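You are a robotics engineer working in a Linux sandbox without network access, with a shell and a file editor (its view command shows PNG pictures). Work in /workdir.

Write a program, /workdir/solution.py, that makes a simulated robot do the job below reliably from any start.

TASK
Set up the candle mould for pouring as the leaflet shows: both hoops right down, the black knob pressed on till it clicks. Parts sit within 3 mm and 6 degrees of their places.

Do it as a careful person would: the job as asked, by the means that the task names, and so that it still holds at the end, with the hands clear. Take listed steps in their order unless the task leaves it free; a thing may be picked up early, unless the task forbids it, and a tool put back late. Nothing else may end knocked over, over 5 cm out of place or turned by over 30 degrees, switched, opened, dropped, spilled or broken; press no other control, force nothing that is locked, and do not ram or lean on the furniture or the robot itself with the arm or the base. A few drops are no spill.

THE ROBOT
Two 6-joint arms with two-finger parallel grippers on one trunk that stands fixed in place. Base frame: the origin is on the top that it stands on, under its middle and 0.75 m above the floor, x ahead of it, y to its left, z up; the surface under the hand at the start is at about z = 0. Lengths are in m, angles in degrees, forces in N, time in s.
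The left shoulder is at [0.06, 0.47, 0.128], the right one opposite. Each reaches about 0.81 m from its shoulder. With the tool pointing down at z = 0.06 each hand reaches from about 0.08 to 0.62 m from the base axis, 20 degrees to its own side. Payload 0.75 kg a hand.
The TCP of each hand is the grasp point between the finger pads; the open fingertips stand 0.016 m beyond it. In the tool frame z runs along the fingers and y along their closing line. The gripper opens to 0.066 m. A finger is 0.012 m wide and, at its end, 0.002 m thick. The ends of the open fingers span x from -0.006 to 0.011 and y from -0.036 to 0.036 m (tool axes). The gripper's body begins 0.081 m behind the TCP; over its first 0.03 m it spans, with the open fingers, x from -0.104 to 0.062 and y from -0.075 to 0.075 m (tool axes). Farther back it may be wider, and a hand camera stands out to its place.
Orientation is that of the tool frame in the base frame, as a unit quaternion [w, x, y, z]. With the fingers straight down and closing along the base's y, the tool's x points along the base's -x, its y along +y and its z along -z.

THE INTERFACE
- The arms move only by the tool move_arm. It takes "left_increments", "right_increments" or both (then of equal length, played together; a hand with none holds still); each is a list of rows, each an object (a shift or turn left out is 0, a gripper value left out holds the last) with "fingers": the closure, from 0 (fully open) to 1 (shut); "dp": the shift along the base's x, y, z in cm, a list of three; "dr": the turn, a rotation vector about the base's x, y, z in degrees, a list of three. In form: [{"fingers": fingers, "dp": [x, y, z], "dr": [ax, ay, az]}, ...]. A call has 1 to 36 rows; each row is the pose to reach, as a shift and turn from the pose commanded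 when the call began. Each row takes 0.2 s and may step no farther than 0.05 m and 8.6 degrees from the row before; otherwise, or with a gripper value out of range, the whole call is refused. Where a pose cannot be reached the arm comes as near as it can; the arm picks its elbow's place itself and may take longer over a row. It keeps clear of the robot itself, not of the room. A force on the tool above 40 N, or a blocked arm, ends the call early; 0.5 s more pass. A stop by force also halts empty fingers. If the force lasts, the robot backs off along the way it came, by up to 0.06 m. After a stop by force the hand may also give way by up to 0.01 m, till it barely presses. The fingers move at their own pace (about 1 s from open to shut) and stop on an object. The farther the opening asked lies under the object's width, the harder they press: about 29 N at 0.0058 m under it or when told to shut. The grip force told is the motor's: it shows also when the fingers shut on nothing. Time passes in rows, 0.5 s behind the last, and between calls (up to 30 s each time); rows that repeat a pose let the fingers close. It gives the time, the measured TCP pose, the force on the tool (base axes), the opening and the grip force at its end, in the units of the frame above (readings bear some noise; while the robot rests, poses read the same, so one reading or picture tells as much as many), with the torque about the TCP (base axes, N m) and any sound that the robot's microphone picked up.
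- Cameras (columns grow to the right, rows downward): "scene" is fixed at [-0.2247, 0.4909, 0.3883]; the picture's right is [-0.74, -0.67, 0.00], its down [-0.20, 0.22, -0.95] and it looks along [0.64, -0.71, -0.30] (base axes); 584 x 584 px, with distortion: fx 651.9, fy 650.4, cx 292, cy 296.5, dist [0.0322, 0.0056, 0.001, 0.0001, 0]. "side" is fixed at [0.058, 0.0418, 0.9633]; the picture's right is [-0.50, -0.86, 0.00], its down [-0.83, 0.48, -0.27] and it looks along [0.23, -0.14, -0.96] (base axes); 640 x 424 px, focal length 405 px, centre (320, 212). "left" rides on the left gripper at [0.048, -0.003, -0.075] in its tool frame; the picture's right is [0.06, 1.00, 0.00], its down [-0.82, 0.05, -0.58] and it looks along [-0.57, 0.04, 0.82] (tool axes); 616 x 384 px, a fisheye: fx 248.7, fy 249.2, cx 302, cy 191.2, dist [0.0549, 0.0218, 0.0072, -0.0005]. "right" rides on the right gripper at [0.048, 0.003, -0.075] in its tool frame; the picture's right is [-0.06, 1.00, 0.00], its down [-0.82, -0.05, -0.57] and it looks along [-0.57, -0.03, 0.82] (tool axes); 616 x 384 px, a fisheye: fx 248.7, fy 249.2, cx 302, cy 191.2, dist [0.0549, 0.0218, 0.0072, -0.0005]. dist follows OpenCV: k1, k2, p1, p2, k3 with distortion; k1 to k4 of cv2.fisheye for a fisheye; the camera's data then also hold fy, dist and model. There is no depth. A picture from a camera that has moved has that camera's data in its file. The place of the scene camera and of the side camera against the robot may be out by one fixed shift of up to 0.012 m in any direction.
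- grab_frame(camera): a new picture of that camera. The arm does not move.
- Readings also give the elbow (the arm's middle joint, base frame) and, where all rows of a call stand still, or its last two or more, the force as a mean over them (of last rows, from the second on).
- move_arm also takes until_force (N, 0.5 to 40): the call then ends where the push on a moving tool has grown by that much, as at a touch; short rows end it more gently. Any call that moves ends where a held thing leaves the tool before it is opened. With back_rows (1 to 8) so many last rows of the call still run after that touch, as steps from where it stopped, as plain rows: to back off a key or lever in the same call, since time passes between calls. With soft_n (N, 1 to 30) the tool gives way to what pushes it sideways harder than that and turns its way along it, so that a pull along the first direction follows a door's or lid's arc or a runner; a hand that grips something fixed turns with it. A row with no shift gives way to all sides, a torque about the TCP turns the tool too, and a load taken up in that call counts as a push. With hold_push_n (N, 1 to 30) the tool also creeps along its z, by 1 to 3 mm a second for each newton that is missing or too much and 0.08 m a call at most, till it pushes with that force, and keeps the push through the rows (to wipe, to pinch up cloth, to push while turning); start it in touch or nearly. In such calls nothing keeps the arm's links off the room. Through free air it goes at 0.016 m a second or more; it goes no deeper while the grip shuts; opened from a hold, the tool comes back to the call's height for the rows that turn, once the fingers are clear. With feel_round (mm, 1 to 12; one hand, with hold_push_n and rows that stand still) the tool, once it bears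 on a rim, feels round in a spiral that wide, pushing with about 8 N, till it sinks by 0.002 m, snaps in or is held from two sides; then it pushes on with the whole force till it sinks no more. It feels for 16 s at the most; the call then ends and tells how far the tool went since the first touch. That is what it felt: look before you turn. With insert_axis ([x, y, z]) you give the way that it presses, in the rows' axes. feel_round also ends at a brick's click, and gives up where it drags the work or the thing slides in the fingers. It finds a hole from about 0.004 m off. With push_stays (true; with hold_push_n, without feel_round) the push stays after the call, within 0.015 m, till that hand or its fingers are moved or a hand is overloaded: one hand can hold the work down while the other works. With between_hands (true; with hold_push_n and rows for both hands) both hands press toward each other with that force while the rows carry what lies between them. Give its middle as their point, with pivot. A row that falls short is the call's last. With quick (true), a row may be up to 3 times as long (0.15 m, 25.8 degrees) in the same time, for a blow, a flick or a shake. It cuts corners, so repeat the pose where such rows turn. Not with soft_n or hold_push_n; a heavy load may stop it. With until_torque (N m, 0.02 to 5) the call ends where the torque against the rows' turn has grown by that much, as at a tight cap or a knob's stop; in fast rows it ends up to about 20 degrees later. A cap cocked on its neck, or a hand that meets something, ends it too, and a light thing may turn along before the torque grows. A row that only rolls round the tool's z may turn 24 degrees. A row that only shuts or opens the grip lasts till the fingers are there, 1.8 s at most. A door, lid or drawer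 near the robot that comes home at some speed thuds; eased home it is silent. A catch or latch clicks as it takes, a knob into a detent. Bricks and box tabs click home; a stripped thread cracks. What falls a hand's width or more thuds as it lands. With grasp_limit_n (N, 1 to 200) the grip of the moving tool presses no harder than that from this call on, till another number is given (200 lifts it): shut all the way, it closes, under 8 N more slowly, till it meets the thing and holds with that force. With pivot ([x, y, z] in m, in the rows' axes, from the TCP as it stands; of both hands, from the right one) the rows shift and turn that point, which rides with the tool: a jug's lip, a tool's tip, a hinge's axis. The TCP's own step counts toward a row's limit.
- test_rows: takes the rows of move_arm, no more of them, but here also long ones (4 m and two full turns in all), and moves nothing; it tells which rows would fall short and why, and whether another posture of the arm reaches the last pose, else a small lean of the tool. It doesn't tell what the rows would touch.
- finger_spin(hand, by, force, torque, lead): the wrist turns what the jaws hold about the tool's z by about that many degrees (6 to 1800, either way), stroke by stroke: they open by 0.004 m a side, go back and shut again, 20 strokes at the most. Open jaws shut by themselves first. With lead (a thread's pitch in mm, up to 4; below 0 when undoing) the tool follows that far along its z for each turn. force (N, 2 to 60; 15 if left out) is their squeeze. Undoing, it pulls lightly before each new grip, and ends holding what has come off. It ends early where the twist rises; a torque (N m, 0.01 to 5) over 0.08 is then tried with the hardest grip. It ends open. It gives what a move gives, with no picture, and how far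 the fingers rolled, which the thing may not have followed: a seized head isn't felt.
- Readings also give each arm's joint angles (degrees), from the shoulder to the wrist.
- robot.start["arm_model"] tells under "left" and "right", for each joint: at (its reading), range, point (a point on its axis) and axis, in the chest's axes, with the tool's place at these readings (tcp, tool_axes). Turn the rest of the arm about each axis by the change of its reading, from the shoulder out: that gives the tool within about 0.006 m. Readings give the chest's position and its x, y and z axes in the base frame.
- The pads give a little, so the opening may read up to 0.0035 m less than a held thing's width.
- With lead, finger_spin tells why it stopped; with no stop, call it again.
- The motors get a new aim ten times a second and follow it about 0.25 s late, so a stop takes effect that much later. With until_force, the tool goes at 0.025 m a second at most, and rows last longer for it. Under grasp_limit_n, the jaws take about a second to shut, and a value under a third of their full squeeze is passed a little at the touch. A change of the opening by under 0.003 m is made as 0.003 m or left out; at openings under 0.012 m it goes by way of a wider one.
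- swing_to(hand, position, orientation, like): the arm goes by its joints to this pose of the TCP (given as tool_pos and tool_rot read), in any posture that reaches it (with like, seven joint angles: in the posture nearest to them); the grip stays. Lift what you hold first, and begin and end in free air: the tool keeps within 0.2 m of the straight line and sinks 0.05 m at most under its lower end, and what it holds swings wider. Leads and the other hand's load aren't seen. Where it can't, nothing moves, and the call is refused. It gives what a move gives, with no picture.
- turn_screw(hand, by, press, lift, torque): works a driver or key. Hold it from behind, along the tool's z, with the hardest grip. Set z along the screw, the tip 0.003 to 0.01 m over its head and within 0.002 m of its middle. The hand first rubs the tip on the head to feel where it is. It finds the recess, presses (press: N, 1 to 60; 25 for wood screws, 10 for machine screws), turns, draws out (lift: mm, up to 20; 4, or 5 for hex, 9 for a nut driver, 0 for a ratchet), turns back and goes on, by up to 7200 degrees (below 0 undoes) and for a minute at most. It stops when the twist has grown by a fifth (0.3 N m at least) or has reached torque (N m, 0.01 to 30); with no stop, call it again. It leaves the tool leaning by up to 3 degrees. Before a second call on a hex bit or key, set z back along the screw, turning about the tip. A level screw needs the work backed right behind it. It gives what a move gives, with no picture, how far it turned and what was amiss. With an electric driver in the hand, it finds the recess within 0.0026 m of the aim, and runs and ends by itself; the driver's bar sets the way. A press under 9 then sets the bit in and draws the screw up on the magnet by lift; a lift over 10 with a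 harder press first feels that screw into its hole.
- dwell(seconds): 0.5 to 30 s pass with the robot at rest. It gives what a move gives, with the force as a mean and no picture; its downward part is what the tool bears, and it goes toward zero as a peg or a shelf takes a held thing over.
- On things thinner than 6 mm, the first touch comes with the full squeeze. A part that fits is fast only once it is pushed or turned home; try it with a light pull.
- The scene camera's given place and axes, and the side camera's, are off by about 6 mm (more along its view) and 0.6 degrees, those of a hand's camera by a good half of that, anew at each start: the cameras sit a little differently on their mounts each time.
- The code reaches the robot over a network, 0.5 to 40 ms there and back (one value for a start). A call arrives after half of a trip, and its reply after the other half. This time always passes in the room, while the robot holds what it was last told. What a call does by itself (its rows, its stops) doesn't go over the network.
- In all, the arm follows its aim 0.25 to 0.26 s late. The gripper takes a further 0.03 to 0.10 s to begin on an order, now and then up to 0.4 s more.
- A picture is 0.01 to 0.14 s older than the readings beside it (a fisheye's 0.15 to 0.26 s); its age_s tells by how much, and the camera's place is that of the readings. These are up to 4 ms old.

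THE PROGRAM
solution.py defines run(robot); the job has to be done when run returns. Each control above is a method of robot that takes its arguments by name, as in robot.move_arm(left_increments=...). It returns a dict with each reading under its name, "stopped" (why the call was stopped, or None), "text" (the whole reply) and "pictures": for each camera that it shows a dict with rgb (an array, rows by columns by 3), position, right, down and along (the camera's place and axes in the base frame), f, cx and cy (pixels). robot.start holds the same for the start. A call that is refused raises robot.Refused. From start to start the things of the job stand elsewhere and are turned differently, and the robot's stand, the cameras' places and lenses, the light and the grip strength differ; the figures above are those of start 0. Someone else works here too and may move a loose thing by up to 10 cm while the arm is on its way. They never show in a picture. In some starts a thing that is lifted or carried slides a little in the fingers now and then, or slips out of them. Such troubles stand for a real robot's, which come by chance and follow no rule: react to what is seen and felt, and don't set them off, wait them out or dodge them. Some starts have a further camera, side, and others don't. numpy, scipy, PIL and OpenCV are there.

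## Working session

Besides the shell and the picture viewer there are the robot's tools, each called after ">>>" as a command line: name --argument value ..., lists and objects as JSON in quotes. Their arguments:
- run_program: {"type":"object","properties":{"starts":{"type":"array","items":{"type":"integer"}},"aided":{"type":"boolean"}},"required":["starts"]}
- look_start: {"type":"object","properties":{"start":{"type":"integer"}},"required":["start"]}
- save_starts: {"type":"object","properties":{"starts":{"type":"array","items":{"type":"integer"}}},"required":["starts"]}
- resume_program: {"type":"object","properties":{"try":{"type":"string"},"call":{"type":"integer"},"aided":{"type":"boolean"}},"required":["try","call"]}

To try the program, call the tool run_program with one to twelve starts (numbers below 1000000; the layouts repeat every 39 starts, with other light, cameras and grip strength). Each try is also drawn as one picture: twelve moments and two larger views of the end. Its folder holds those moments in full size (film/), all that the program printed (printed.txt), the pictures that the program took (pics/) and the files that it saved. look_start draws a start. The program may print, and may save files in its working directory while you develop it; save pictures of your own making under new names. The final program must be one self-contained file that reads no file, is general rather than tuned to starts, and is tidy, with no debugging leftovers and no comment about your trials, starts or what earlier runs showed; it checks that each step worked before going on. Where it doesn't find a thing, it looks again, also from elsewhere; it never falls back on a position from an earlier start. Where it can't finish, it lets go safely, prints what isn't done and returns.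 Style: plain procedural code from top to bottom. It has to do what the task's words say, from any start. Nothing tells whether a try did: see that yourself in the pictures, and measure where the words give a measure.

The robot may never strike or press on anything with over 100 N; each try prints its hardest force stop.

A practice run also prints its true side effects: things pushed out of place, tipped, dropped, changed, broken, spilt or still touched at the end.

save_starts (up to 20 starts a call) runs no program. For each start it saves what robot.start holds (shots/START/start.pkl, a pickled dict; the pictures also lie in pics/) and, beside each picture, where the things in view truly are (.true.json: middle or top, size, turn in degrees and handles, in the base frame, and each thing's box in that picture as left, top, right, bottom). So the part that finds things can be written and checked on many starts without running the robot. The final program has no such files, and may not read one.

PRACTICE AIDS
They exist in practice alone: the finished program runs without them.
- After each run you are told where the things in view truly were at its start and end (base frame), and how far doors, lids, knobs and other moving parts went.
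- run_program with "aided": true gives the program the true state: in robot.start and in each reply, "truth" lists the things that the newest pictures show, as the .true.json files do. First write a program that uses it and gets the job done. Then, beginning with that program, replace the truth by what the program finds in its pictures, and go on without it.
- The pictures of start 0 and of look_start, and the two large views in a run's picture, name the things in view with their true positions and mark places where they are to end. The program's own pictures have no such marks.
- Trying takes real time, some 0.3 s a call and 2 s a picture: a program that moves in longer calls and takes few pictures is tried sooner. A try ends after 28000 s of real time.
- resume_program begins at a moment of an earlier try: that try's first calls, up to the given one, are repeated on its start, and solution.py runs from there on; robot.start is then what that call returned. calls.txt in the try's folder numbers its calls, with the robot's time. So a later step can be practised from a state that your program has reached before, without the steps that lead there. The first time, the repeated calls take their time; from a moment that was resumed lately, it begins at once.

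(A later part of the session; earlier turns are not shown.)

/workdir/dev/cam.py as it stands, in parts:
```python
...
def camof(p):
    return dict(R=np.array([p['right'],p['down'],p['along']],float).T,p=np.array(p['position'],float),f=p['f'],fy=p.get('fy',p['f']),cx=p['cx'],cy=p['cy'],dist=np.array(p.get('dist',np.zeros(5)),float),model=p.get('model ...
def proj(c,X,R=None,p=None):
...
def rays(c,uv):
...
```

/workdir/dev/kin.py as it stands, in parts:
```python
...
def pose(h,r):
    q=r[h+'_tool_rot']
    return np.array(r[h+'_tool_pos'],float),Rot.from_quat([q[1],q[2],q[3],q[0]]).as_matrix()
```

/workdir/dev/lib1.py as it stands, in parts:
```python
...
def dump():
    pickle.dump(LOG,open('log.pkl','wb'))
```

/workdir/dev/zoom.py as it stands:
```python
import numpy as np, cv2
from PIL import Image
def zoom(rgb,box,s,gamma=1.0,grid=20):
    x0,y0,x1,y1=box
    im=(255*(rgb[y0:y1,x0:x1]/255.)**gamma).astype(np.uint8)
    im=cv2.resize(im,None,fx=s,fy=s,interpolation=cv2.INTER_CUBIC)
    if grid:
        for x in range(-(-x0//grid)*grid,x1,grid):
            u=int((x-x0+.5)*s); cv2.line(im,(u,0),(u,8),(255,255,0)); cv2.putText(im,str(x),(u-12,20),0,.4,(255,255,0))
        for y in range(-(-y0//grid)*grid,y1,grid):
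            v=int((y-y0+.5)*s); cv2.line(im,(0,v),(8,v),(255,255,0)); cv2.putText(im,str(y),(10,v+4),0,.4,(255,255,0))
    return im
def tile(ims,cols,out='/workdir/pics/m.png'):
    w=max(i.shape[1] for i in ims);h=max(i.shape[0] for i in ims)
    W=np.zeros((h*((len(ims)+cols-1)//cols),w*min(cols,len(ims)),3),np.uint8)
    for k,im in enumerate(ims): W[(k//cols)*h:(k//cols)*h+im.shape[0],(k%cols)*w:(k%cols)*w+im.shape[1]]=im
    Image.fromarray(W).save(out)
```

View /workdir/pics/m.png

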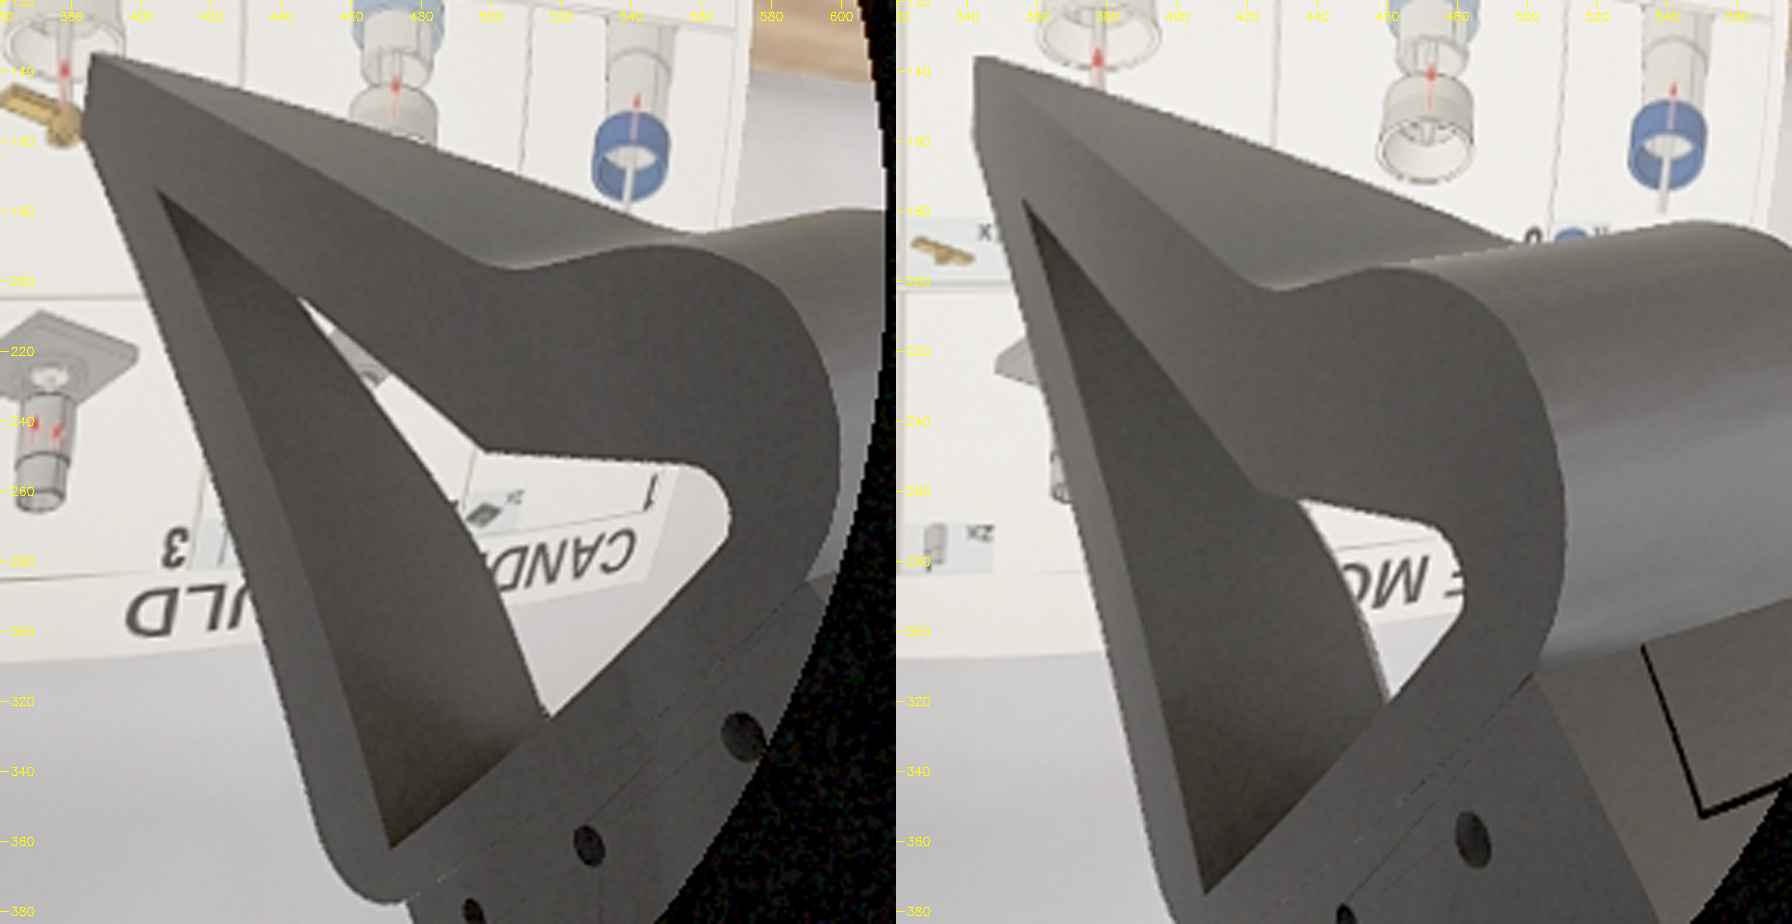

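```bash
cd /workdir; python3 - <<'E'
import sys,pickle; sys.path.insert(0,'/workdir/dev')
from cam import *; from kin import *
np.set_printoptions(precision=1,suppress=True,linewidth=200)
L=pickle.load(open('runs/006_start0/log.pkl','rb'))
F=[r for t,r in L if t=='fing']
A={'tipnear':((92,53),(976,57)),'tipfar':((85,135),(974,143)),'wintip':((158,190),(1023,200)),'winfar':((391,848),(1206,893)),'hole':((589,846),(1473,840)),'winbend':((486,452),(1262,492)),'bend':((510,270),(1275,290)),'bendout':((700,232),(1515,243)),'basenear':((805,582),(1533,675)),'top':((650,245),(1380,268))}
for k,(a,b) in A.items():
    rows=[];rhs=[]
    for r,(u,v),x0,off in((F[0],a,360,0),(F[2],b,320,896)):
        c=camof(r['pictures']['right']); p,R=pose('right',r['state'])
        d=R.T@c['R']@rays(c,[(u-off)/3.5-.5+x0,v/3.5-.5+120]); o=R.T@(c['p']-p)-[0,r['state']['right_opening']/2,0]
        M=np.eye(3)-np.outer(d,d); rows.append(M); rhs.append(M@o)
    X=np.linalg.lstsq(np.vstack(rows),np.hstack(rhs),rcond=None)
    print(k,X[0]*1e3,np.sqrt(X[1])*1e3)
# nominal mounts
for h in('left','right'):
    P=[]
    for i in range(39):
        s=pickle.load(open(f'shots/{i}/start.pkl','rb')); c=camof(s['pictures'][h]); p,R=pose(h,s)
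        P.append(np.r_[R.T@(c['p']-p)*1e3,Rot.from_matrix(R.T@c['R']).as_rotvec(degrees=True),c['f'],c['fy'],c['cx'],c['cy'],c['dist']*100,c['rgb'].shape[:2]])
    P=np.array(P); print(h,P.mean(0),P.std(0),sep='\n')
E
```

```text
tipnear [11.3 -1.1 10.4] [0.]
tipfar [ 2.  -1.4  8.8] [0.2]
wintip [ 4.8  0.8 -7.7] [0.2]
winfar [-15.1   6.7 -61.1] [0.1]
hole [-27.4  34.1 -61. ] [3.]
winbend [ 12.8   5.7 -48.6] [0.1]
bend [ 22.3   5.5 -44.4] [0.]
bendout [ 25.2  17.7 -45.8] [0.1]
basenear [ 21.6   7.7 -64.6] [0.1]
top [ 28.7   5.3 -51.3] [0.]
left
[ 48.2  -2.9 -74.2 -28.1 -26.5  83.6 248.7 249.2 302.  191.2   5.5   2.2   0.7  -0.1 384.  616. ]
[0.3 0.3 0.2 0.1 0.1 0.1 0.  0.  0.  0.  0.  0.  0.  0.  0.  0. ]
right
[ 47.8   2.6 -75.2 -26.9 -28.5  90.2 248.7 249.2 302.  191.2   5.5   2.2   0.7  -0.1 384.  616. ]
[0.7 0.7 0.2 0.1 0.1 0.1 0.  0.  0.  0.  0.  0.  0.  0.  0.  0. ]
```

```bash
cd /workdir && cat > dev/vis.py <<'E'
import numpy as np, cv2
from scipy.spatial import ConvexHull
from scipy.spatial.transform import Rotation as Rot
from kin import *
from cam import camof, proj, rays
MM=1e-3
def hull(points,tone,lines=None):
    pts=np.array(points,float)*MM
    h=ConvexHull(pts)
    if lines is None:
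        lines=[]
        for i,(tri,near) in enumerate(zip(h.simplices,h.neighbors)):
            for k,j in enumerate(near):
                if j>i and h.equations[i,:3]@h.equations[j,:3]<0.98:
                    lines.append(pts[np.delete(tri,k)])
    else: lines=np.array(lines,float)*MM
    mid=pts.mean(0)
    return dict(planes=np.unique(h.equations.round(9),axis=0),lines=lines,tone=tone,mid=mid,size=np.linalg.norm(pts-mid,axis=1).max())
def box(x0,x1,y0,y1,z0,z1,tone):
    P=np.array([(x,y,z) for x in(x0,x1) for y in(y0,y1) for z in(z0,z1)],float)
    return hull(P,tone,[(P[i],P[i|b]) for i in range(8) for b in(1,2,4) if not i&b])
def lathe(profile,tone,at=(0,0),half=False):
    P=np.array(profile,float)*MM
    z0,z1=P[:,1].min(),P[:,1].max()
    lines=[[(0,s*a[0],a[1]),(0,s*b[0],b[1])] for s in(-1,1) for a,b in zip(P,np.roll(P,-1,0))] if half else []
    return dict(profile=P,lines=np.array(lines),tone=tone,at=np.r_[at,0]*MM,half=half,mid=np.r_[np.array(at)*MM,(z0+z1)/2],size=np.hypot(P[:,0].max(),(z1-z0)/2))
def hit(s,o,d):
    """Distance along each ray to the solid."""
    if 'planes' in s:
        n,c=s['planes'][:,:3],s['planes'][:,3]
        den=d@n.T; t=-(n@o+c)/np.where(den==0,1e-12,den)
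        a=np.where(den<0,t,0).max(1); b=np.where(den>=0,t,np.inf).min(1)
        return np.where(a<=b,a,np.inf)
    o=o-s['at']; P=s['profile']; Q=np.roll(P,-1,0)
    dx,dy,dz=d[:,0:1],d[:,1:2],d[:,2:3]+1e-12
    out=[]
    flat=P[:,1]==Q[:,1]
    t=(P[flat,1]-o[2])/dz; r=np.hypot(o[0]+t*dx,o[1]+t*dy)
    out.append(np.where((r-P[flat,0])*(r-Q[flat,0])<=0,t,np.inf))
    m=~flat&(P[:,0]+Q[:,0]>0); A,B=P[m],Q[m]
    k=(B[:,0]-A[:,0])/(B[:,1]-A[:,1]); r0=A[:,0]+k*(o[2]-A[:,1])
    a=dx*dx+dy*dy-(k*dz)**2+1e-15; b=o[0]*dx+o[1]*dy-r0*k*dz; c=o[0]**2+o[1]**2-r0*r0
    disc=b*b-a*c; root=np.sqrt(np.maximum(disc,0))
    for sg in(-1,1):
        t=(-b+sg*root)/a; z=o[2]+t*dz
        out.append(np.where((disc>=0)&((z-A[:,1])*(z-B[:,1])<=0),t,np.inf))
    t=np.hstack(out); t[t<=0]=np.inf
    if s['half']:
        t[o[0]+np.minimum(t,9)*dx<0]=np.inf
        tc=-o[0]/(dx+1e-12); r=np.abs(o[1]+tc*dy); z=o[2]+tc*dz
        inside=(((A[:,1]>z)!=(B[:,1]>z))&(r<A[:,0]+k*(z-A[:,1]))).sum(1,keepdims=True)%2==1
        t=np.hstack([t,np.where(inside&(tc>0),tc,np.inf)])
    return t.min(1)
def body(solids,p=(0,0,0),R=np.eye(3)): return dict(solids=solids,p=np.array(p,float),R=np.array(R,float))
def cast(bodies,eye,d):
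    depth=np.full(len(d),np.inf); tone=np.full(len(d),'',dtype='U8')
    for b in bodies:
        o=b['R'].T@(eye-b['p']); dl=d@b['R']
        for s in b['solids']:
            v=s['mid']-o; al=dl@v
            idx=np.flatnonzero((v@v-al*al<=(s['size']*1.01)**2)&(al>-s['size']))
            if len(idx):
                t=hit(s,o,dl[idx]); m=t<depth[idx]
                depth[idx[m]]=t[m]; tone[idx[m]]=s['tone']
    return depth,tone
def outline(b,eye,step):
    """Points and tangents on the body's edges and silhouettes, in its own frame; step is an angle."""
    o=b['R'].T@(eye-b['p']); X=[];T=[]
    for s in b['solids']:
        lines=list(s['lines'])
        gap=step*max(np.linalg.norm(s['mid']-o),0.05)
        if 'profile' in s:
            e=o-s['at']; P=s['profile']
            for (r,z),(r1,z1) in zip(P,np.roll(P,-1,0)):
                if r>0:
                    n=max(8,int(2*np.pi*r/gap)); a=(np.arange(n)+.5)*2*np.pi/n
                    a=a[np.cos(a)>0] if s['half'] else a
                    X.append(np.c_[r*np.cos(a),r*np.sin(a),0*a+z]+s['at']); T.append(np.c_[-np.sin(a),np.cos(a),0*a])
                if z1>z and r+r1>0:
                    c=(r+(r1-r)/(z1-z)*(e[2]-z))/(np.hypot(e[0],e[1])+1e-9)
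                    if abs(c)<1:
                        for a in np.arctan2(e[1],e[0])+np.array([-1,1])*np.arccos(c):
                            u=np.array([np.cos(a),np.sin(a)])
                            if u[0]>0 or not s['half']: lines.append(np.array([np.r_[r*u,z],np.r_[r1*u,z1]])+s['at'])
        for A,B in lines:
            L=np.linalg.norm(B-A); n=int(L/gap+.5)
            if n:
                X.append(A+np.outer((np.arange(n)+.5)/n,B-A)); T.append(np.tile((B-A)/L,(n,1)))
    return np.vstack(X),np.vstack(T)
def world(b,X): return X@b['R'].T+b['p']
def inview(c,uv,m=4):
    h,w=c['rgb'].shape[:2]
    ok=(uv[...,0]>m)&(uv[...,0]<w-1-m)&(uv[...,1]>m)&(uv[...,1]<h-1-m)
    if c['model']=='fisheye': ok&=np.hypot(uv[...,0]-c['cx'],uv[...,1]-c['cy'])<295
    return ok
def seen_edges(c,b,others,px=3.0):
    X,T=outline(b,c['p'],px/c['f'])
    W=world(b,X); uv=proj(c,W); v=W-c['p']; dist=np.linalg.norm(v,axis=1)
    idx=np.flatnonzero(inview(c,uv)&(v@c['R'][:,2]>0.01))
    allb=[b]+others
    idx=idx[cast(allb,c['p'],v[idx]/dist[idx,None])[0]>dist[idx]-0.0003]
    X,T,uv,dist,W=X[idx],T[idx],uv[idx],dist[idx],W[idx]
    t=proj(c,W+T@b['R'].T*1e-5)-uv; t/=np.linalg.norm(t,axis=1,keepdims=True)+1e-12
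    n=np.c_[-t[:,1],t[:,0]]
    dep,tone=cast(allb,c['p'],rays(c,np.vstack([uv-1.0*n,uv+1.0*n]))@c['R'].T)
    return dict(X=X,T=T,uv=uv,n=n,dist=dist,idx=idx,tone=tone.reshape(2,-1).T,depth=dep.reshape(2,-1).T)
def pick(e,m): return {k:v[m] for k,v in e.items()}
def sample(img,uv):
    uv=uv.astype(np.float32); sh=uv.shape[:-1]
    n=int(np.prod(sh)); pad=-n%1024
    flat=np.vstack([uv.reshape(-1,2),np.zeros((pad,2),np.float32)]).reshape(-1,1024,2)
    out=cv2.remap(img,flat,None,cv2.INTER_LINEAR,borderMode=cv2.BORDER_REPLICATE)
    return out.reshape((-1,)+img.shape[2:])[:n].reshape(sh+img.shape[2:])
def prep(c):
    if 'img' not in c:
        c['img']=cv2.GaussianBlur(c['rgb'].astype(np.float32),(0,0),0.6)
    return c['img']
def steps(c,e,reach,keep=3):
    """The strongest colour steps across each edge point: offsets (px) and strengths."""
    s=np.arange(-reach-1,reach+1.01,0.5)
    n=e['n']; t=np.c_[n[:,1],-n[:,0]]
    uv=e['uv'][:,None,None]+s[None,:,None,None]*n[:,None,None]+np.array([-1,0,1.])[None,None,:,None]*t[:,None,None]
    P=sample(prep(c),uv).mean(2)
    g=np.linalg.norm(P[:,2:]-P[:,:-2],axis=2)
    a,b,d=g[:,:-2],g[:,1:-1],g[:,2:]
    peak=np.where((b>=a)&(b>d),b,0)
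    k=np.argsort(-peak,axis=1)[:,:keep]; i=np.arange(len(k))[:,None]
    off=s[2:-2][k]+0.25*(a-d)[i,k]/np.minimum((a-2*b+d)[i,k],-1e-6)
    st=peak[i,k]
    level=P.mean((1,2))[:,None]
    return np.where(st>0,off,99),st/(3+0.04*level)
def draw(c,es,s=2,box=None,gamma=0.8):
    x0,y0,x1,y1=box or (0,0,c['rgb'].shape[1],c['rgb'].shape[0])
    im=(255*(c['rgb'][y0:y1,x0:x1]/255.)**gamma).astype(np.uint8)
    im=cv2.resize(im,None,fx=s,fy=s,interpolation=cv2.INTER_CUBIC)
    for uv,col in es:
        for u,v in uv: cv2.circle(im,(int(((u-x0+.5)*s-.5)*16),int(((v-y0+.5)*s-.5)*16)),12,col,-1,cv2.LINE_AA,4)
    return im
E
cat > dev/geo.py <<'E'
from vis import *
G=dict(bx0=-150,bx1=190,by=380,plate=52,platez=27,ringo=30,ringi=23.6,ringz=35,floor=27,hole=4.2,bri=52.5,bro=61,brl=33,brz=17,
 psx=70,psy=130,psw=25,psz=19,psh=4.2,p1x=-40,p1y=140,p2x=-40,p2y=225,pr=9.5,pz=17,kx=70,ky=230,kr=2.6,kz=17,bsx=50,bsy=-225,bswx=10,bswy=13,bsz=16,bsr=2.7,bspz=22,top=9)
def board(G):
    g=type('g',(),G)
    S=[box(g.bx0,g.bx1,-g.by,g.by,g.top-0.3,g.top,'green')]
    S[0]['lines']=np.array([l for l in S[0]['lines'] if l[:,2].min()>(g.top-0.1)*MM])
    for sx in(-1,1):
        for sy in(-1,1):
            o=[(g.bro,g.bro),(g.brl,g.bro),(g.brl,g.bri),(g.bri,g.bri),(g.bri,g.brl),(g.bro,g.brl)]
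            o=[(sx*x,sy*y) for x,y in o]
            lines=[[(*a,z),(*b,z)] for a,b in zip(o,o[1:]+o[:1]) for z in(g.top,g.brz)]+[[(*a,g.top),(*a,g.brz)] for a in o]
            A=box(sx*g.brl,sx*g.bro,sy*g.bri,sy*g.bro,g.top,g.brz,'wood'); A['lines']=np.array(lines)*MM
            B=box(sx*g.bri,sx*g.bro,sy*g.brl,sy*g.bro,g.top,g.brz,'wood'); B['lines']=[]
            S+=[A,B]
    S.append(box(g.psx-g.psw,g.psx+g.psw,g.psy-g.psw,g.psy+g.psw,g.top,g.psz,'wood'))
    S.append(lathe([(0,g.psz),(g.psh,g.psz),(0,g.psz+.01)],'hole',(g.psx,g.psy)))
    for x,y,r,z0,z in((g.p1x,g.p1y,g.pr,g.top,g.pz),(g.p2x,g.p2y,g.pr,g.top,g.pz),(g.kx,g.ky,g.kr,g.top,g.kz),(g.bsx,g.bsy,g.bsr,g.bsz,g.bspz)):
        S.append(lathe([(0,z0),(r,z0),(r,z),(0,z)],'wood',(x,y)))
    S.append(box(g.bsx-g.bswx,g.bsx+g.bswx,g.bsy-g.bswy,g.bsy+g.bswy,g.top,g.bsz,'wood'))
    S.append(box(-g.plate,g.plate,-g.plate,g.plate,g.top,g.platez,'black'))
    S.append(lathe([(g.ringi,g.platez),(g.ringo,g.platez),(g.ringo,g.ringz),(g.ringi,g.ringz)],'black'))
    S.append(lathe([(0,g.platez),(g.hole,g.platez),(0,g.platez+.01)],'hole'))
    return S
FG=dict(tnx=11.3,tny=-1.1,tz=10.2,tfx=2.0,tt=2.0,bx=25.2,by=17.7,bz=-45.8,fx=-20,fy=6.5,fz=-60)
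def finger(F,s):
    g=type('g',(),F)
    tip=[(g.tnx,g.tny,g.tz),(g.tfx,g.tny,g.tz),(g.tnx,g.tny+g.tt,g.tz),(g.tfx,g.tny+g.tt,g.tz)]
    bend=[(g.bx-2.5,5.5,g.bz),(g.bx,g.by,g.bz)]
    far=[(g.fx,g.fy,g.fz),(g.fx,22,g.fz)]
    m=np.array([1,s,1])
    A=hull(np.array(tip+bend+far)*m,'finger',np.array([(tip[0],tip[1]),(tip[1],far[0]),(tip[2],bend[1])])*m)
    B=hull(np.array([(x,y,z) for x,z in((22,-44),(29.5,-50),(30.5,-56),(22,-66),(22,-90),(-20,-90),(-20,-62),(0,-44)) for y in(6,24)])*m,'finger',[])
    return [A,B]
def fingers(F,p,R,opening):
    return [body(finger(F,s),p+R[:,1]*s*opening/2,R) for s in(-1,1)]
E
cat > dev/t1.py <<'E'
import sys,pickle,time; sys.path.insert(0,'/workdir/dev')
from geo import *; from zoom import tile
L=pickle.load(open('runs/006_start0/log.pkl','rb'))
B=body(board(G),(0.365,-0.115,0))
ims=[]
for t,r in L:
    if t in('base','stand','knob'):
        h=list(r['pictures'])[0]; c=camof(r['pictures'][h]); p,R=pose(h,r['state'])
        F=fingers(FG,p,R,r['state'][h+'_opening'])
        t0=time.time(); e=seen_edges(c,B,F); print(time.time()-t0,len(e['uv']))
        ef=[seen_edges(c,f,[]) for f in F]
        ims.append(draw(c,[(e['uv'],(255,0,255))]+[(x['uv'],(0,255,255)) for x in ef],1.5))
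tile(ims,2)
E
python3 dev/t1.py
```

```text
0.008790969848632812 1335
0.007388114929199219 1029
0.005712985992431641 407
0.006319761276245117 704
```

View /workdir/pics/m.png

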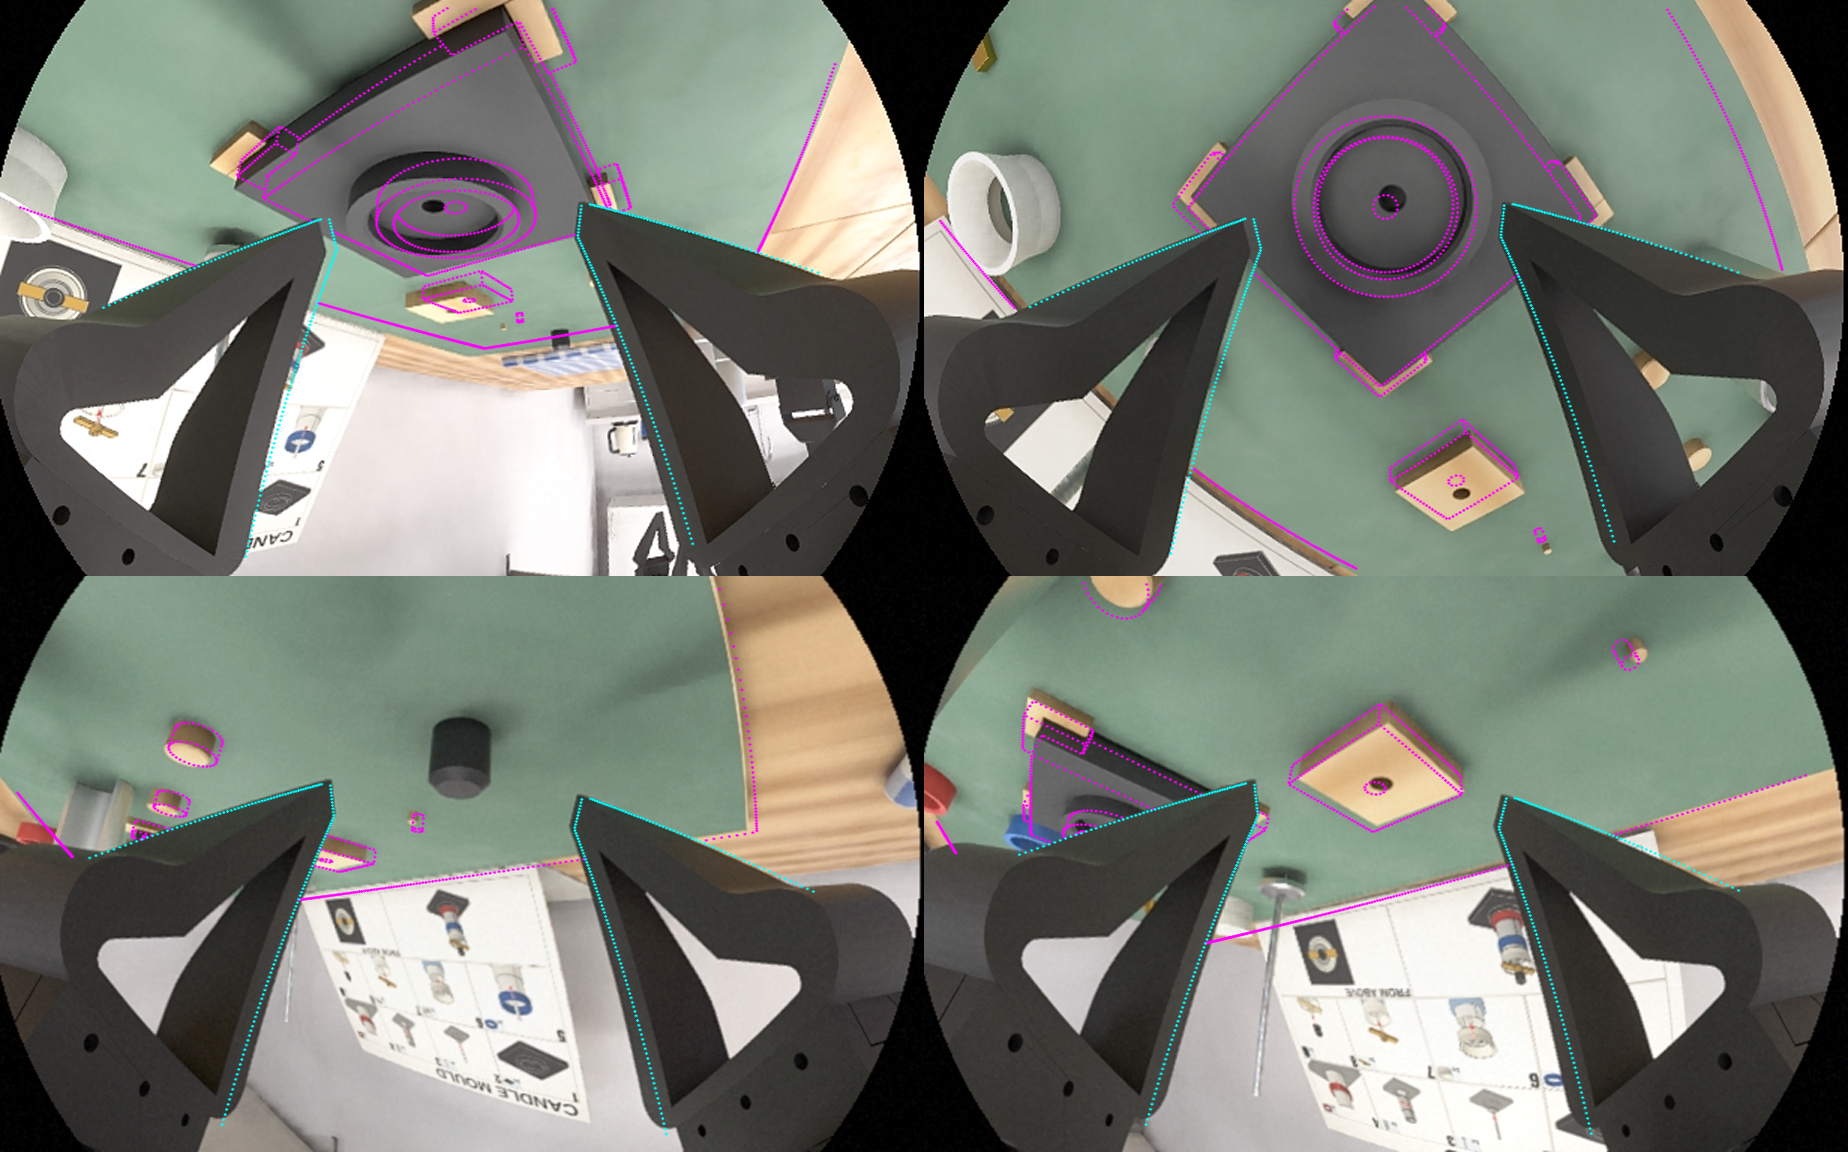

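```bash
cd /workdir && cat >> dev/vis.py <<'E'
def greenness(c):
    if 'green' not in c:
        r,g,b=prep(c).transpose(2,0,1)
        m=np.minimum(g-r,1.5*(g-b))/(g+15)
        ref=np.median(m[m>0.1]) if (m>0.1).sum()>500 else 0.2
        c['green']=np.clip((m/ref-0.2)/0.6,0,1).astype(np.float32)
    return c['green']
def green_side(e):
    return (e['tone'][:,1]=='green').astype(float)-(e['tone'][:,0]=='green')
def green_steps(c,e,reach,keep=3):
    s=np.arange(-reach-2,reach+2.01)
    P=sample(greenness(c),e['uv'][:,None]+s[None,:,None]*e['n'][:,None])
    g=(P[:,2:]-P[:,:-2])*green_side(e)[:,None]
    peak=np.where((g[:,1:-1]>=g[:,:-2])&(g[:,1:-1]>g[:,2:])&(g[:,1:-1]>0.2),g[:,1:-1],0)
    k=np.argsort(-peak,axis=1)[:,:keep]; st=np.take_along_axis(peak,k,1)
    return np.where(st>0,s[2:-2][k],99),st*4
def turn(v): return Rot.from_rotvec(v).as_matrix()
def rotvec(R): return Rot.from_matrix(R).as_rotvec()
def match(r,off,st,scale):
    d=r[:,None]-off
    w=np.minimum(st/2,1)**2/(1+(d/scale)**2)**2
    k=w.argmax(1); i=np.arange(len(k))
    return d[i,k],w[i,k]
def refine(cams,b,others,sigma,pivot,stages,axes=np.eye(3),prior=None,keep=None,px=3.0):
    """Fit the body's pose to the pictures.  sigma: prior spread (3 turns, 3 shifts) in axes, about pivot (own frame)."""
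    b=dict(b); prior=prior or dict(b); pivot=np.asarray(pivot,float)
    A=np.kron(np.eye(2),axes); info=A@np.diag(1/np.asarray(sigma,float)**2)@A.T
    for finder,reach,scale in stages:
        data=[]
        for c in cams:
            e=seen_edges(c,b,others+c.get('block',[]),px)
            e=pick(e,(e['tone']!='finger').all(1) if b['solids'][0]['tone']!='finger' else e['dist']>0)
            if keep: e=pick(e,keep(e))
            if finder is green_steps: e=pick(e,green_side(e)!=0)
            if len(e['uv']): data.append((c,e)+finder(c,e,reach))
        for it in range(4):
            pv=world(b,pivot)
            x=np.r_[rotvec(b['R']@prior['R'].T),pv-world(prior,pivot)]
            H=info.copy(); g=info@x; res=[]
            for c,e,off,st in data:
                W=world(b,e['X']); uv=proj(c,W)
                D=np.stack([((proj(c,W+a*1e-5)-uv)*e['n']).sum(1) for a in np.eye(3)],1)*1e5
                J=np.c_[np.cross(W-pv,D),D]
                r,w=match(((uv-e['uv'])*e['n']).sum(1),off,st,scale)
                res.append((r,w))
                w=w/max(scale,1.0)**2
                H+=J.T@(J*w[:,None]); g+=J.T@(w*r)
            x=-np.linalg.solve(H,g)
            b['R']=turn(x[:3])@b['R']; b['p']=pv+x[3:]-b['R']@pivot
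    w=np.hstack([w for r,w in res]+[[]])
    b.update(cov=np.linalg.inv(H),n=len(w),support=w.sum(),fit=w.mean() if len(w) else 0.0,data=data,res=res)
    return b
COARSE=[(green_steps,20,8),(green_steps,12,4),(green_steps,6,2)]
FINE=[(steps,4,1.5),(steps,3,0.8),(steps,2,0.8)]
def turn_search(c,b,others,span=6.0,step=0.75):
    e=seen_edges(c,b,others,5.0); e=pick(e,(green_side(e)!=0)&(e['tone']!='finger').all(1))
    if len(e['uv'])<10: return c
    g=cv2.GaussianBlur(greenness(c),(0,0),2.0)
    W=world(b,e['X']); n=e['n']*green_side(e)[:,None]*3
    a=np.radians(np.arange(-span,span+.01,step))
    V=np.stack(np.meshgrid(a,a,a[::2]),-1).reshape(-1,3)
    uv=e['uv']; D=np.stack([(proj(c,W,c['R']@turn(v*1e-4))-uv)*1e4 for v in np.eye(3)])
    U=uv+np.tensordot(V,D,1)
    score=(sample(g,U+n)-sample(g,U-n)).sum(1)
    return dict(c,R=c['R']@turn(V[score.argmax()]))
def place_camera(c,B,others,sigma,stages):
    pivot=B['R'].T@(c['p']-B['p'])
    f=refine([c],B,others,sigma,pivot,stages)
    M=B['R']@f['R'].T
    return dict(c,R=M@c['R'],p=M@(c['p']-f['p'])+B['p'],fit=f['fit'],support=f['support'],cov=f['cov']),f
def attach(c,h,state,F):
    p,R=pose(h,state)
    return [(c['R'].T@f['R'],c['R'].T@(f['p']-c['p']),f['solids']) for f in F(p,R,state[h+'_opening'])]
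def blocks(c): return [body(s,c['R']@p+c['p'],c['R']@R) for R,p,s in c['fing']]
E
cat > dev/t2.py <<'E'
import sys,pickle,time; sys.path.insert(0,'/workdir/dev')
from geo import *; from zoom import tile
np.set_printoptions(precision=2,suppress=True,linewidth=200)
B=body(board(G),(0.365,-0.115,0))
V=[]
for run in('004_start0','006_start0','005_start0','005_start4'):
    L=pickle.load(open(f'runs/{run}/log.pkl','rb')); st=None
    for t,r in L:
        if 't' in r: st=r; continue
        if t in('fing','hand'): continue
        h=list(r['pictures'])[0]; c=camof(r['pictures'][h]); c0=dict(c)
        c['fing']=attach(c,h,st,lambda *a:fingers(FG,*a))
        t0=time.time()
        c=turn_search(c,B,blocks(c))
        c,f=place_camera(c,B,blocks(c),[.05]*3+[.01]*3,COARSE)
        c,f=place_camera(c,B,blocks(c),[.05]*3+[.01]*3,FINE)
        if run!='005_start4': print(run,t,h,f['n'],round(f['fit'],2),(c['p']-c0['p'])*1e3,np.degrees(rotvec(c['R']@c0['R'].T)),round(time.time()-t0,2))
        c.update(run=run,tag=t,h=h,state=st,R0=c0['R'],p0=c0['p']); V.append(c)
pickle.dump(V,open('dev/V.pkl','wb'))
E
python3 dev/t2.py
```

```text
004_start0 snap left 417 0.52 [-3.55  0.55 -1.21] [-0.28 -1.66  2.  ] 0.08
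004_start0 snap right 222 0.82 [ 6.09  0.23 -2.96] [-1.23 -2.22 -0.02] 0.05
004_start0 snap right 0 0.0 [0. 0. 0.] [ 0. -0. -0.] 0.02
004_start0 snap right 0 0.0 [0. 0. 0.] [-0. -0. -0.] 0.02
004_start0 snap right 0 0.0 [0. 0. 0.] [0. 0. 0.] 0.02
004_start0 snap right 0 0.0 [0. 0. 0.] [ 0.  0. -0.] 0.02
004_start0 snap right 0 0.0 [0. 0. 0.] [-1.64 -4.45  0.13] 0.03
004_start0 snap right 113 0.78 [ 3.14 -0.71 -6.54] [-2.09 -1.28  1.25] 0.05
004_start0 snap right 197 0.62 [ 2.35  3.97 -5.77] [-2.62 -0.73  1.47] 0.05
004_start0 snap right 557 0.56 [ 4.59  1.08 -5.57] [-1.58 -1.11  1.91] 0.08
004_start0 snap right 707 0.54 [ 3.12  0.14 -5.85] [-0.88 -1.69  1.91] 0.08
004_start0 snap right 913 0.47 [ 3.89  2.98 -5.59] [-1.83 -1.37  0.96] 0.09
006_start0 pin right 978 0.46 [-3.45 10.77 -3.63] [-2.29  0.06  2.41] 0.12
006_start0 pin right 943 0.5 [-3.21 11.33 -3.67] [-2.69 -0.16  1.88] 0.09
006_start0 bar right 310 0.47 [ 2.58  4.05 -2.41] [-1.36 -0.12  3.14] 0.06
006_start0 base right 1358 0.45 [-0.23  9.56 -1.73] [-1.68 -0.6   2.29] 0.11
006_start0 base right 1051 0.46 [-0.29  7.   -5.23] [-2.8  -1.98  0.88] 0.09
006_start0 blue right 514 0.44 [ 2.09  2.97 -6.92] [-1.81 -1.25  1.4 ] 0.07
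006_start0 red right 571 0.47 [-0.39  1.63 -8.03] [-0.95 -2.48  1.84] 0.07
006_start0 half left 725 0.29 [-4.95 -1.17 -2.14] [-1.44 -0.13  0.37] 0.08
006_start0 half left 566 0.3 [1.98 8.71 2.34] [ 0.66  0.29 -0.5 ] 0.07
006_start0 half left 703 0.5 [-3.16  0.78 -1.7 ] [-0.71 -1.31  1.63] 0.08
006_start0 knob left 399 0.46 [-0.9   1.13 -0.52] [-0.37 -0.52  1.13] 0.07
006_start0 stand left 718 0.34 [-2.93 -2.59 -1.23] [-0.95 -0.96  0.58] 0.08
005_start0 snap left 314 0.74 [-7.22 -1.85 -2.77] [-0.15 -2.14  1.87] 0.07
005_start0 snap right 830 0.62 [ 3.31  6.28 -4.3 ] [-2.03 -1.44 -0.24] 0.1
005_start0 hy0 right 829 0.61 [ 3.23  6.63 -4.37] [-2.07 -1.4  -0.27] 0.09
005_start0 hy0 right 836 0.61 [ 3.08  6.73 -4.46] [-2.04 -1.46 -0.26] 0.08
005_start0 hy0 right 842 0.61 [ 3.78  6.42 -4.73] [-2.04 -1.45 -0.23] 0.09
005_start0 hy0 right 832 0.6 [ 3.29  6.77 -4.05] [-2.05 -1.46 -0.25] 0.09
005_start0 hy1 right 827 0.6 [ 3.35  6.27 -3.98] [-1.97 -1.49 -0.34] 0.08
005_start0 hy1 right 838 0.6 [ 2.72  7.32 -4.67] [-2.04 -1.49 -0.2 ] 0.08
005_start0 hy1 right 848 0.62 [ 3.5   6.34 -4.28] [-2.05 -1.43 -0.19] 0.09
005_start0 hy1 right 841 0.61 [ 3.66  6.74 -4.27] [-2.02 -1.42 -0.23] 0.08
005_start0 hy2 right 816 0.61 [ 3.57  6.8  -4.23] [-1.99 -1.44 -0.32] 0.08
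005_start0 hy2 right 823 0.6 [ 3.22  6.81 -4.12] [-2.04 -1.46 -0.3 ] 0.09
005_start0 hy2 right 846 0.61 [ 3.4   6.6  -4.24] [-2.04 -1.47 -0.21] 0.09
005_start0 hy2 right 839 0.61 [ 3.42  6.53 -4.86] [-2.06 -1.44 -0.24] 0.08
005_start0 cal right 420 0.67 [ 4.17  1.4  -7.01] [-2.61 -1.5   0.21] 0.06
005_start0 cal right 753 0.58 [ 3.44  6.86 -4.25] [-2.38 -1.22 -0.42] 0.08
005_start0 cal right 262 0.71 [ 5.86  5.97 -6.86] [-3.57 -0.67 -0.44] 0.04
005_start0 cal right 853 0.6 [-0.29  3.91 -8.42] [-1.83 -2.31 -0.41] 0.08
005_start0 cal right 728 0.65 [ 2.1   5.84 -2.94] [-2.72 -1.37 -0.32] 0.08
005_start0 cal right 781 0.63 [-0.14  7.98 -3.26] [-1.73 -1.46 -1.37] 0.08
005_start0 cal right 885 0.59 [ 1.21  6.97 -3.42] [-2.79 -1.43  0.05] 0.09
005_start0 cal right 829 0.59 [ 0.81  5.92 -0.45] [-2.43 -1.64 -0.3 ] 0.08
005_start0 cal right 564 0.64 [ 5.67  3.56 -6.39] [-2.59 -1.03 -0.04] 0.08
005_start0 cal right 352 0.65 [ 5.17  4.23 -7.66] [-3.   -1.22 -0.33] 0.05
005_start0 cal right 643 0.59 [ 3.27  4.4  -9.01] [-3.11 -0.86 -0.53] 0.06
005_start0 cal right 586 0.66 [ 0.03  4.   -8.88] [-2.73 -1.61 -0.22] 0.07
005_start0 cal right 707 0.59 [ 2.28  5.78 -4.27] [-2.89 -1.22  0.16] 0.08
005_start0 cal right 452 0.7 [ 2.99  6.01 -6.82] [-3.04 -0.65 -0.54] 0.07
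005_start0 cal right 778 0.57 [-2.54  6.52 -2.75] [-2.09 -1.78 -0.69] 0.08
005_start0 cal right 760 0.62 [ 0.08  5.79 -1.55] [-2.28 -1.57 -0.62] 0.08
005_start0 cal left 552 0.57 [ 0.67 -2.83  0.52] [-0.02 -0.92  1.71] 0.07
005_start0 cal left 777 0.58 [-2.8  -2.77  2.06] [-0.1  -1.08  1.9 ] 0.08
005_start0 cal left 423 0.48 [-2.53  2.28 -2.59] [-1.08 -1.82  1.4 ] 0.06
005_start0 cal left 595 0.58 [-0.7  -5.03  0.91] [-0.2  -1.12  1.95] 0.07
005_start0 cal left 715 0.57 [-1.3 -4.6  0.1] [ 0.17 -1.13  2.01] 0.09
005_start0 cal left 772 0.61 [-1.73 -3.78  2.16] [-0.19 -0.8   1.81] 0.08
005_start0 cal left 816 0.58 [-2.34 -4.38  1.56] [-0.22 -0.81  1.84] 0.08
005_start0 cal left 466 0.61 [-0.11 -2.46  0.7 ] [ 0.4  -0.98  1.71] 0.07
005_start0 cal left 603 0.67 [-1.13 -2.41  0.77] [-0.24 -1.04  1.85] 0.07
005_start0 cal left 753 0.58 [-1.83 -2.94  2.18] [-0.31 -0.99  1.56] 0.08
005_start0 cal left 498 0.63 [-0.59 -2.    0.68] [-0.23 -1.02  1.84] 0.07
005_start0 cal left 554 0.61 [-0.22 -2.71  1.18] [ 0.04 -1.08  1.81] 0.07
005_start0 cal left 813 0.59 [-1.91 -2.95  2.07] [-0.21 -1.09  1.75] 0.09
005_start0 cal left 706 0.59 [-2.92 -5.01  1.64] [-0.15 -0.97  2.08] 0.08
005_start0 cal left 659 0.51 [-3.37 -1.91 -0.75] [-0.39 -1.28  1.66] 0.07
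005_start0 cal left 466 0.62 [-0.09 -2.32  0.72] [ 0.49 -1.02  1.77] 0.06
```

```bash
cd /workdir && cat > dev/ba.py <<'E'
from geo import *
def bundle(items,make,G,free,iters=6,stages=FINE,prior=2.0,sig=None,verbose=True):
    """items: list of dict(c=cam,b=pose body,others=[],sigma,pivot). Fits geometry G jointly with each item's pose."""
    G=dict(G); G0=dict(G)
    for it in range(iters):
        S=make(G); SD=[make(dict(G,**{k:G[k]+1e-3})) for k in free]
        H=np.diag([1/(sig or {}).get(k,prior)**2 for k in free]); g=H@np.array([G[k]-G0[k] for k in free]); tot=[]
        for I in items:
            b=dict(I['b'],solids=S); I.setdefault('prior',dict(I['b']))
            f=refine(I['cams'],b,I['others'],I['sigma'],I['pivot'],stages if it<iters-2 else stages[-1:],prior=I['prior'],keep=I.get('keep'))
            I['b']=f; tot.append(f['fit'])
            Hp=np.diag(1/np.array(I['sigma'])**2); Hpg=np.zeros((6,len(free))); pv=world(f,I['pivot']); gp=Hp@np.r_[rotvec(f['R']@I['prior']['R'].T),pv-world(I['prior'],I['pivot'])]
            for c in I['cams']:
                e=seen_edges(c,f,I['others']+c.get('block',[])); 
                if S[0]['tone']!='finger': e=pick(e,(e['tone']!='finger').all(1))
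                if I.get('keep'): e=pick(e,I['keep'](e))
                if not len(e['uv']): continue
                sc=stages[0][2] if it<iters-3 else 0.8
                r,w=match(np.zeros(len(e['uv'])),*steps(c,e,4),sc)
                W=world(f,e['X']); D=np.stack([((proj(c,W+a*1e-5)-e['uv'])*e['n']).sum(1) for a in np.eye(3)],1)*1e5
                J=np.c_[np.cross(W-pv,D),D]; X0=outline(f,c['p'],3/c['f'])[0]; K=np.zeros((len(r),len(free)))
                for j,s in enumerate(SD):
                    X1=outline(dict(f,solids=s),c['p'],3/c['f'])[0]
                    if X1.shape==X0.shape: K[:,j]=(((X1-X0)[e['idx']]@f['R'].T)*D).sum(1)*1e3
                K[np.abs(K)>20]=0
                Hp=Hp+J.T@(J*w[:,None]); Hpg+=J.T@(K*w[:,None]); gp=gp+J.T@(w*r)
                H=H+K.T@(K*w[:,None]); g=g+K.T@(w*r)
            H=H-Hpg.T@np.linalg.solve(Hp,Hpg); g=g-Hpg.T@np.linalg.solve(Hp,gp)
        d=-np.linalg.solve(H,g)
        for k,x in zip(free,d): G[k]+=float(np.clip(1.3*x,-1.5,1.5))
        if verbose: print(it,round(np.mean(tot),3),np.abs(d).max().round(2))
    sd=np.sqrt(np.diag(np.linalg.inv(H)))
    print(' '.join(f'{k}={G[k]:.2f}({s:.2f})' for k,s in zip(free,sd)))
    return G
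E
cat > dev/t3.py <<'E'
import sys,pickle,time; sys.path.insert(0,'/workdir/dev')
from ba import *; from zoom import tile
V=pickle.load(open('dev/V.pkl','rb'))
B=body(board(G),(0.365,-0.115,0))
V=[c for c in V if c['support']>200 and not c['tag'].startswith('hy')]
items=[]
for c in V:
    c['block']=blocks(c)
    items.append(dict(cams=[c],b=B,others=[],sigma=[.05]*3+[.02]*3,pivot=c['p']-B['p']))
free=[k for k in G if k not in('top','floor','bsy')]
G2=bundle(items,board,G,free,iters=12,stages=[(steps,5,2),(steps,3,1)],prior=3)
pickle.dump((G2,items),open('dev/G2.pkl','wb'))
ims=[draw(I['cams'][0],[(I['b']['data'][0][1]['uv'],(255,0,255))],3,(140,0,460,260)) for I in items if I['cams'][0]['tag'] in('base',)]
tile(ims,2)
E
time python3 dev/t3.py
```

```text
0 0.627 1.54
1 0.729 0.89
2 0.75 0.38
3 0.75 0.06
4 0.751 0.03
5 0.751 0.04
6 0.75 0.01
7 0.75 0.03
8 0.751 0.03
9 0.75 0.18
10 0.753 0.17
11 0.754 0.14
bx0=-148.35(0.07) bx1=189.21(0.11) by=378.94(0.17) plate=51.88(0.03) platez=24.52(0.05) ringo=30.84(0.03) ringi=24.05(0.03) ringz=34.21(0.06) hole=4.09(0.06) bri=52.99(0.04) bro=60.78(0.03) brl=32.96(0.04) brz=14.54(0.05) psx=70.10(0.06) psy=130.04(0.07) psw=24.06(0.03) psz=20.50(0.07) psh=3.98(0.08) p1x=-40.01(0.06) p1y=138.10(0.09) p2x=-40.06(0.07) p2y=223.12(0.12) pr=8.75(0.03) pz=18.18(0.11) kx=70.01(0.12) ky=230.21(0.14) kr=2.30(0.06) kz=14.33(0.19) bsx=50.04(0.08) bswx=8.92(0.07) bswy=11.95(0.09) bsz=15.72(0.17) bsr=2.88(0.09) bspz=21.68(0.26)
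real	1m35.295s
user	1m46.001s
sys	0m0.703s
```

View /workdir/pics/m.png

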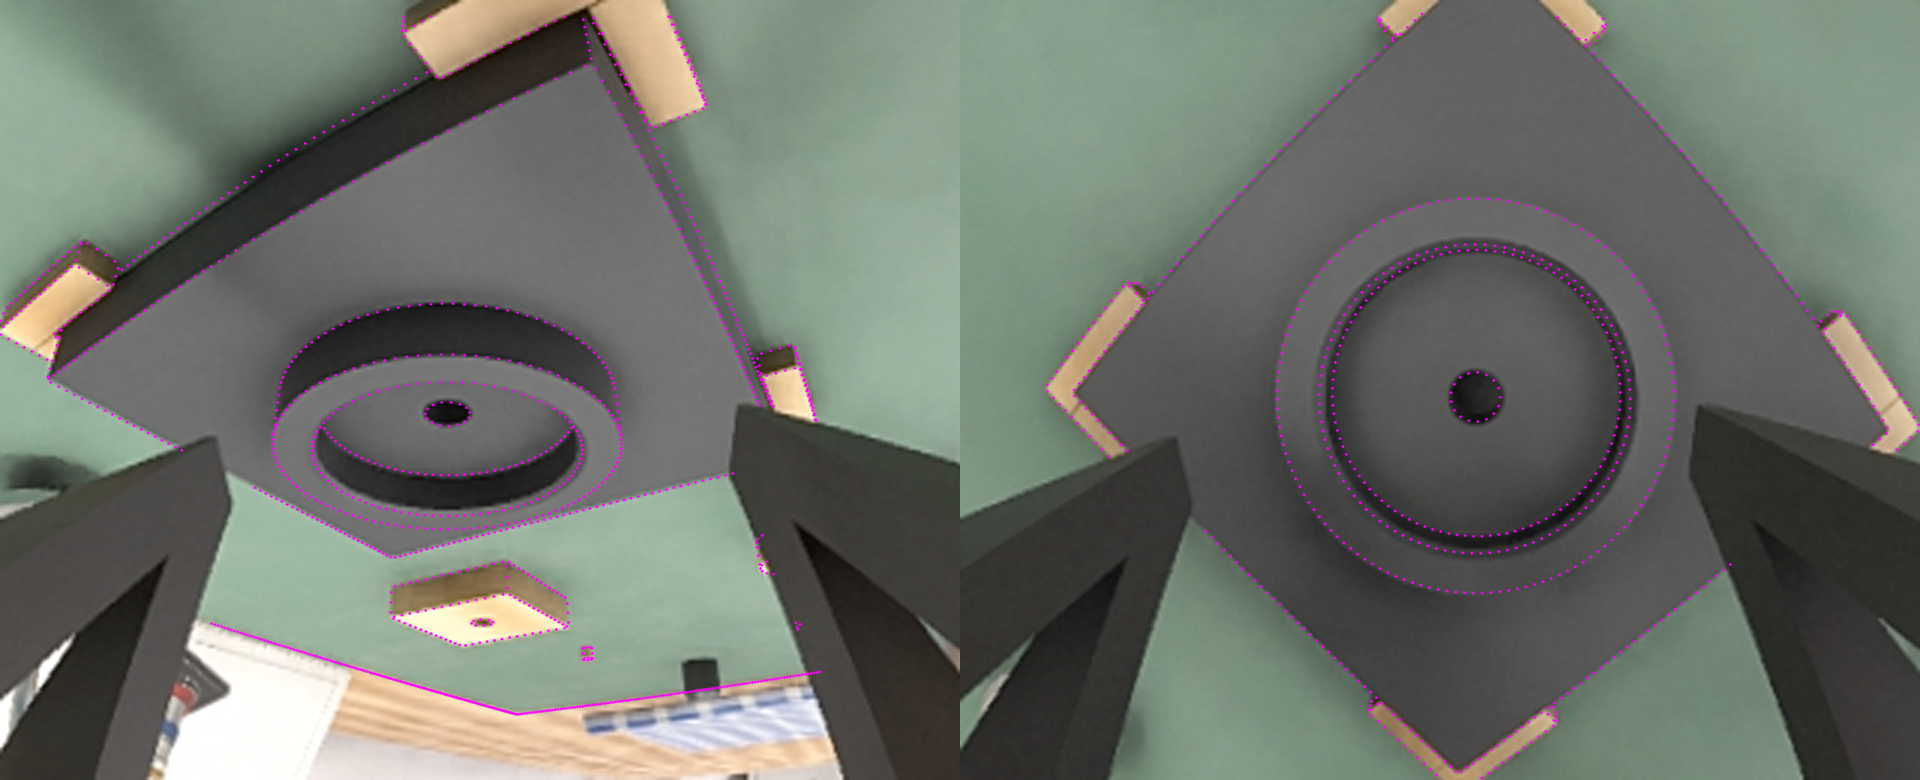

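```bash
cd /workdir && python3 - <<'E'
import sys,pickle,time; sys.path.insert(0,'/workdir/dev')
from zoom import *
def im(r,n): return np.array(Image.open(f'runs/{r}_start0/pics/{n}.png').convert('RGB'))
def z(r,n,u,v,w,g=0.8): 
    u=min(max(u,w),616-w); v=min(max(v,w),384-w)
    return zoom(im(r,n),(u-w,v-w,u+w,v+w),470/(2*w),g,0)[::-1,::-1].copy()
tile([z('006','022_right',277,140,45),z('006','024_right',280,295,20),z('006','029_right',283,142,65),z('004','024_right',296,125,72),
z('006','044_right',310,158,65),z('006','049_right',314,154,70),z('004','024_right',465,60,82,1.5),z('006','039_right',52,142,50,1.5),
z('006','070_left',306,120,35,.5),z('006','055_left',315,140,95),z('006','060_left',305,150,95),z('006','065_left',304,140,50)],4)
E
```

```text
(no output)
```

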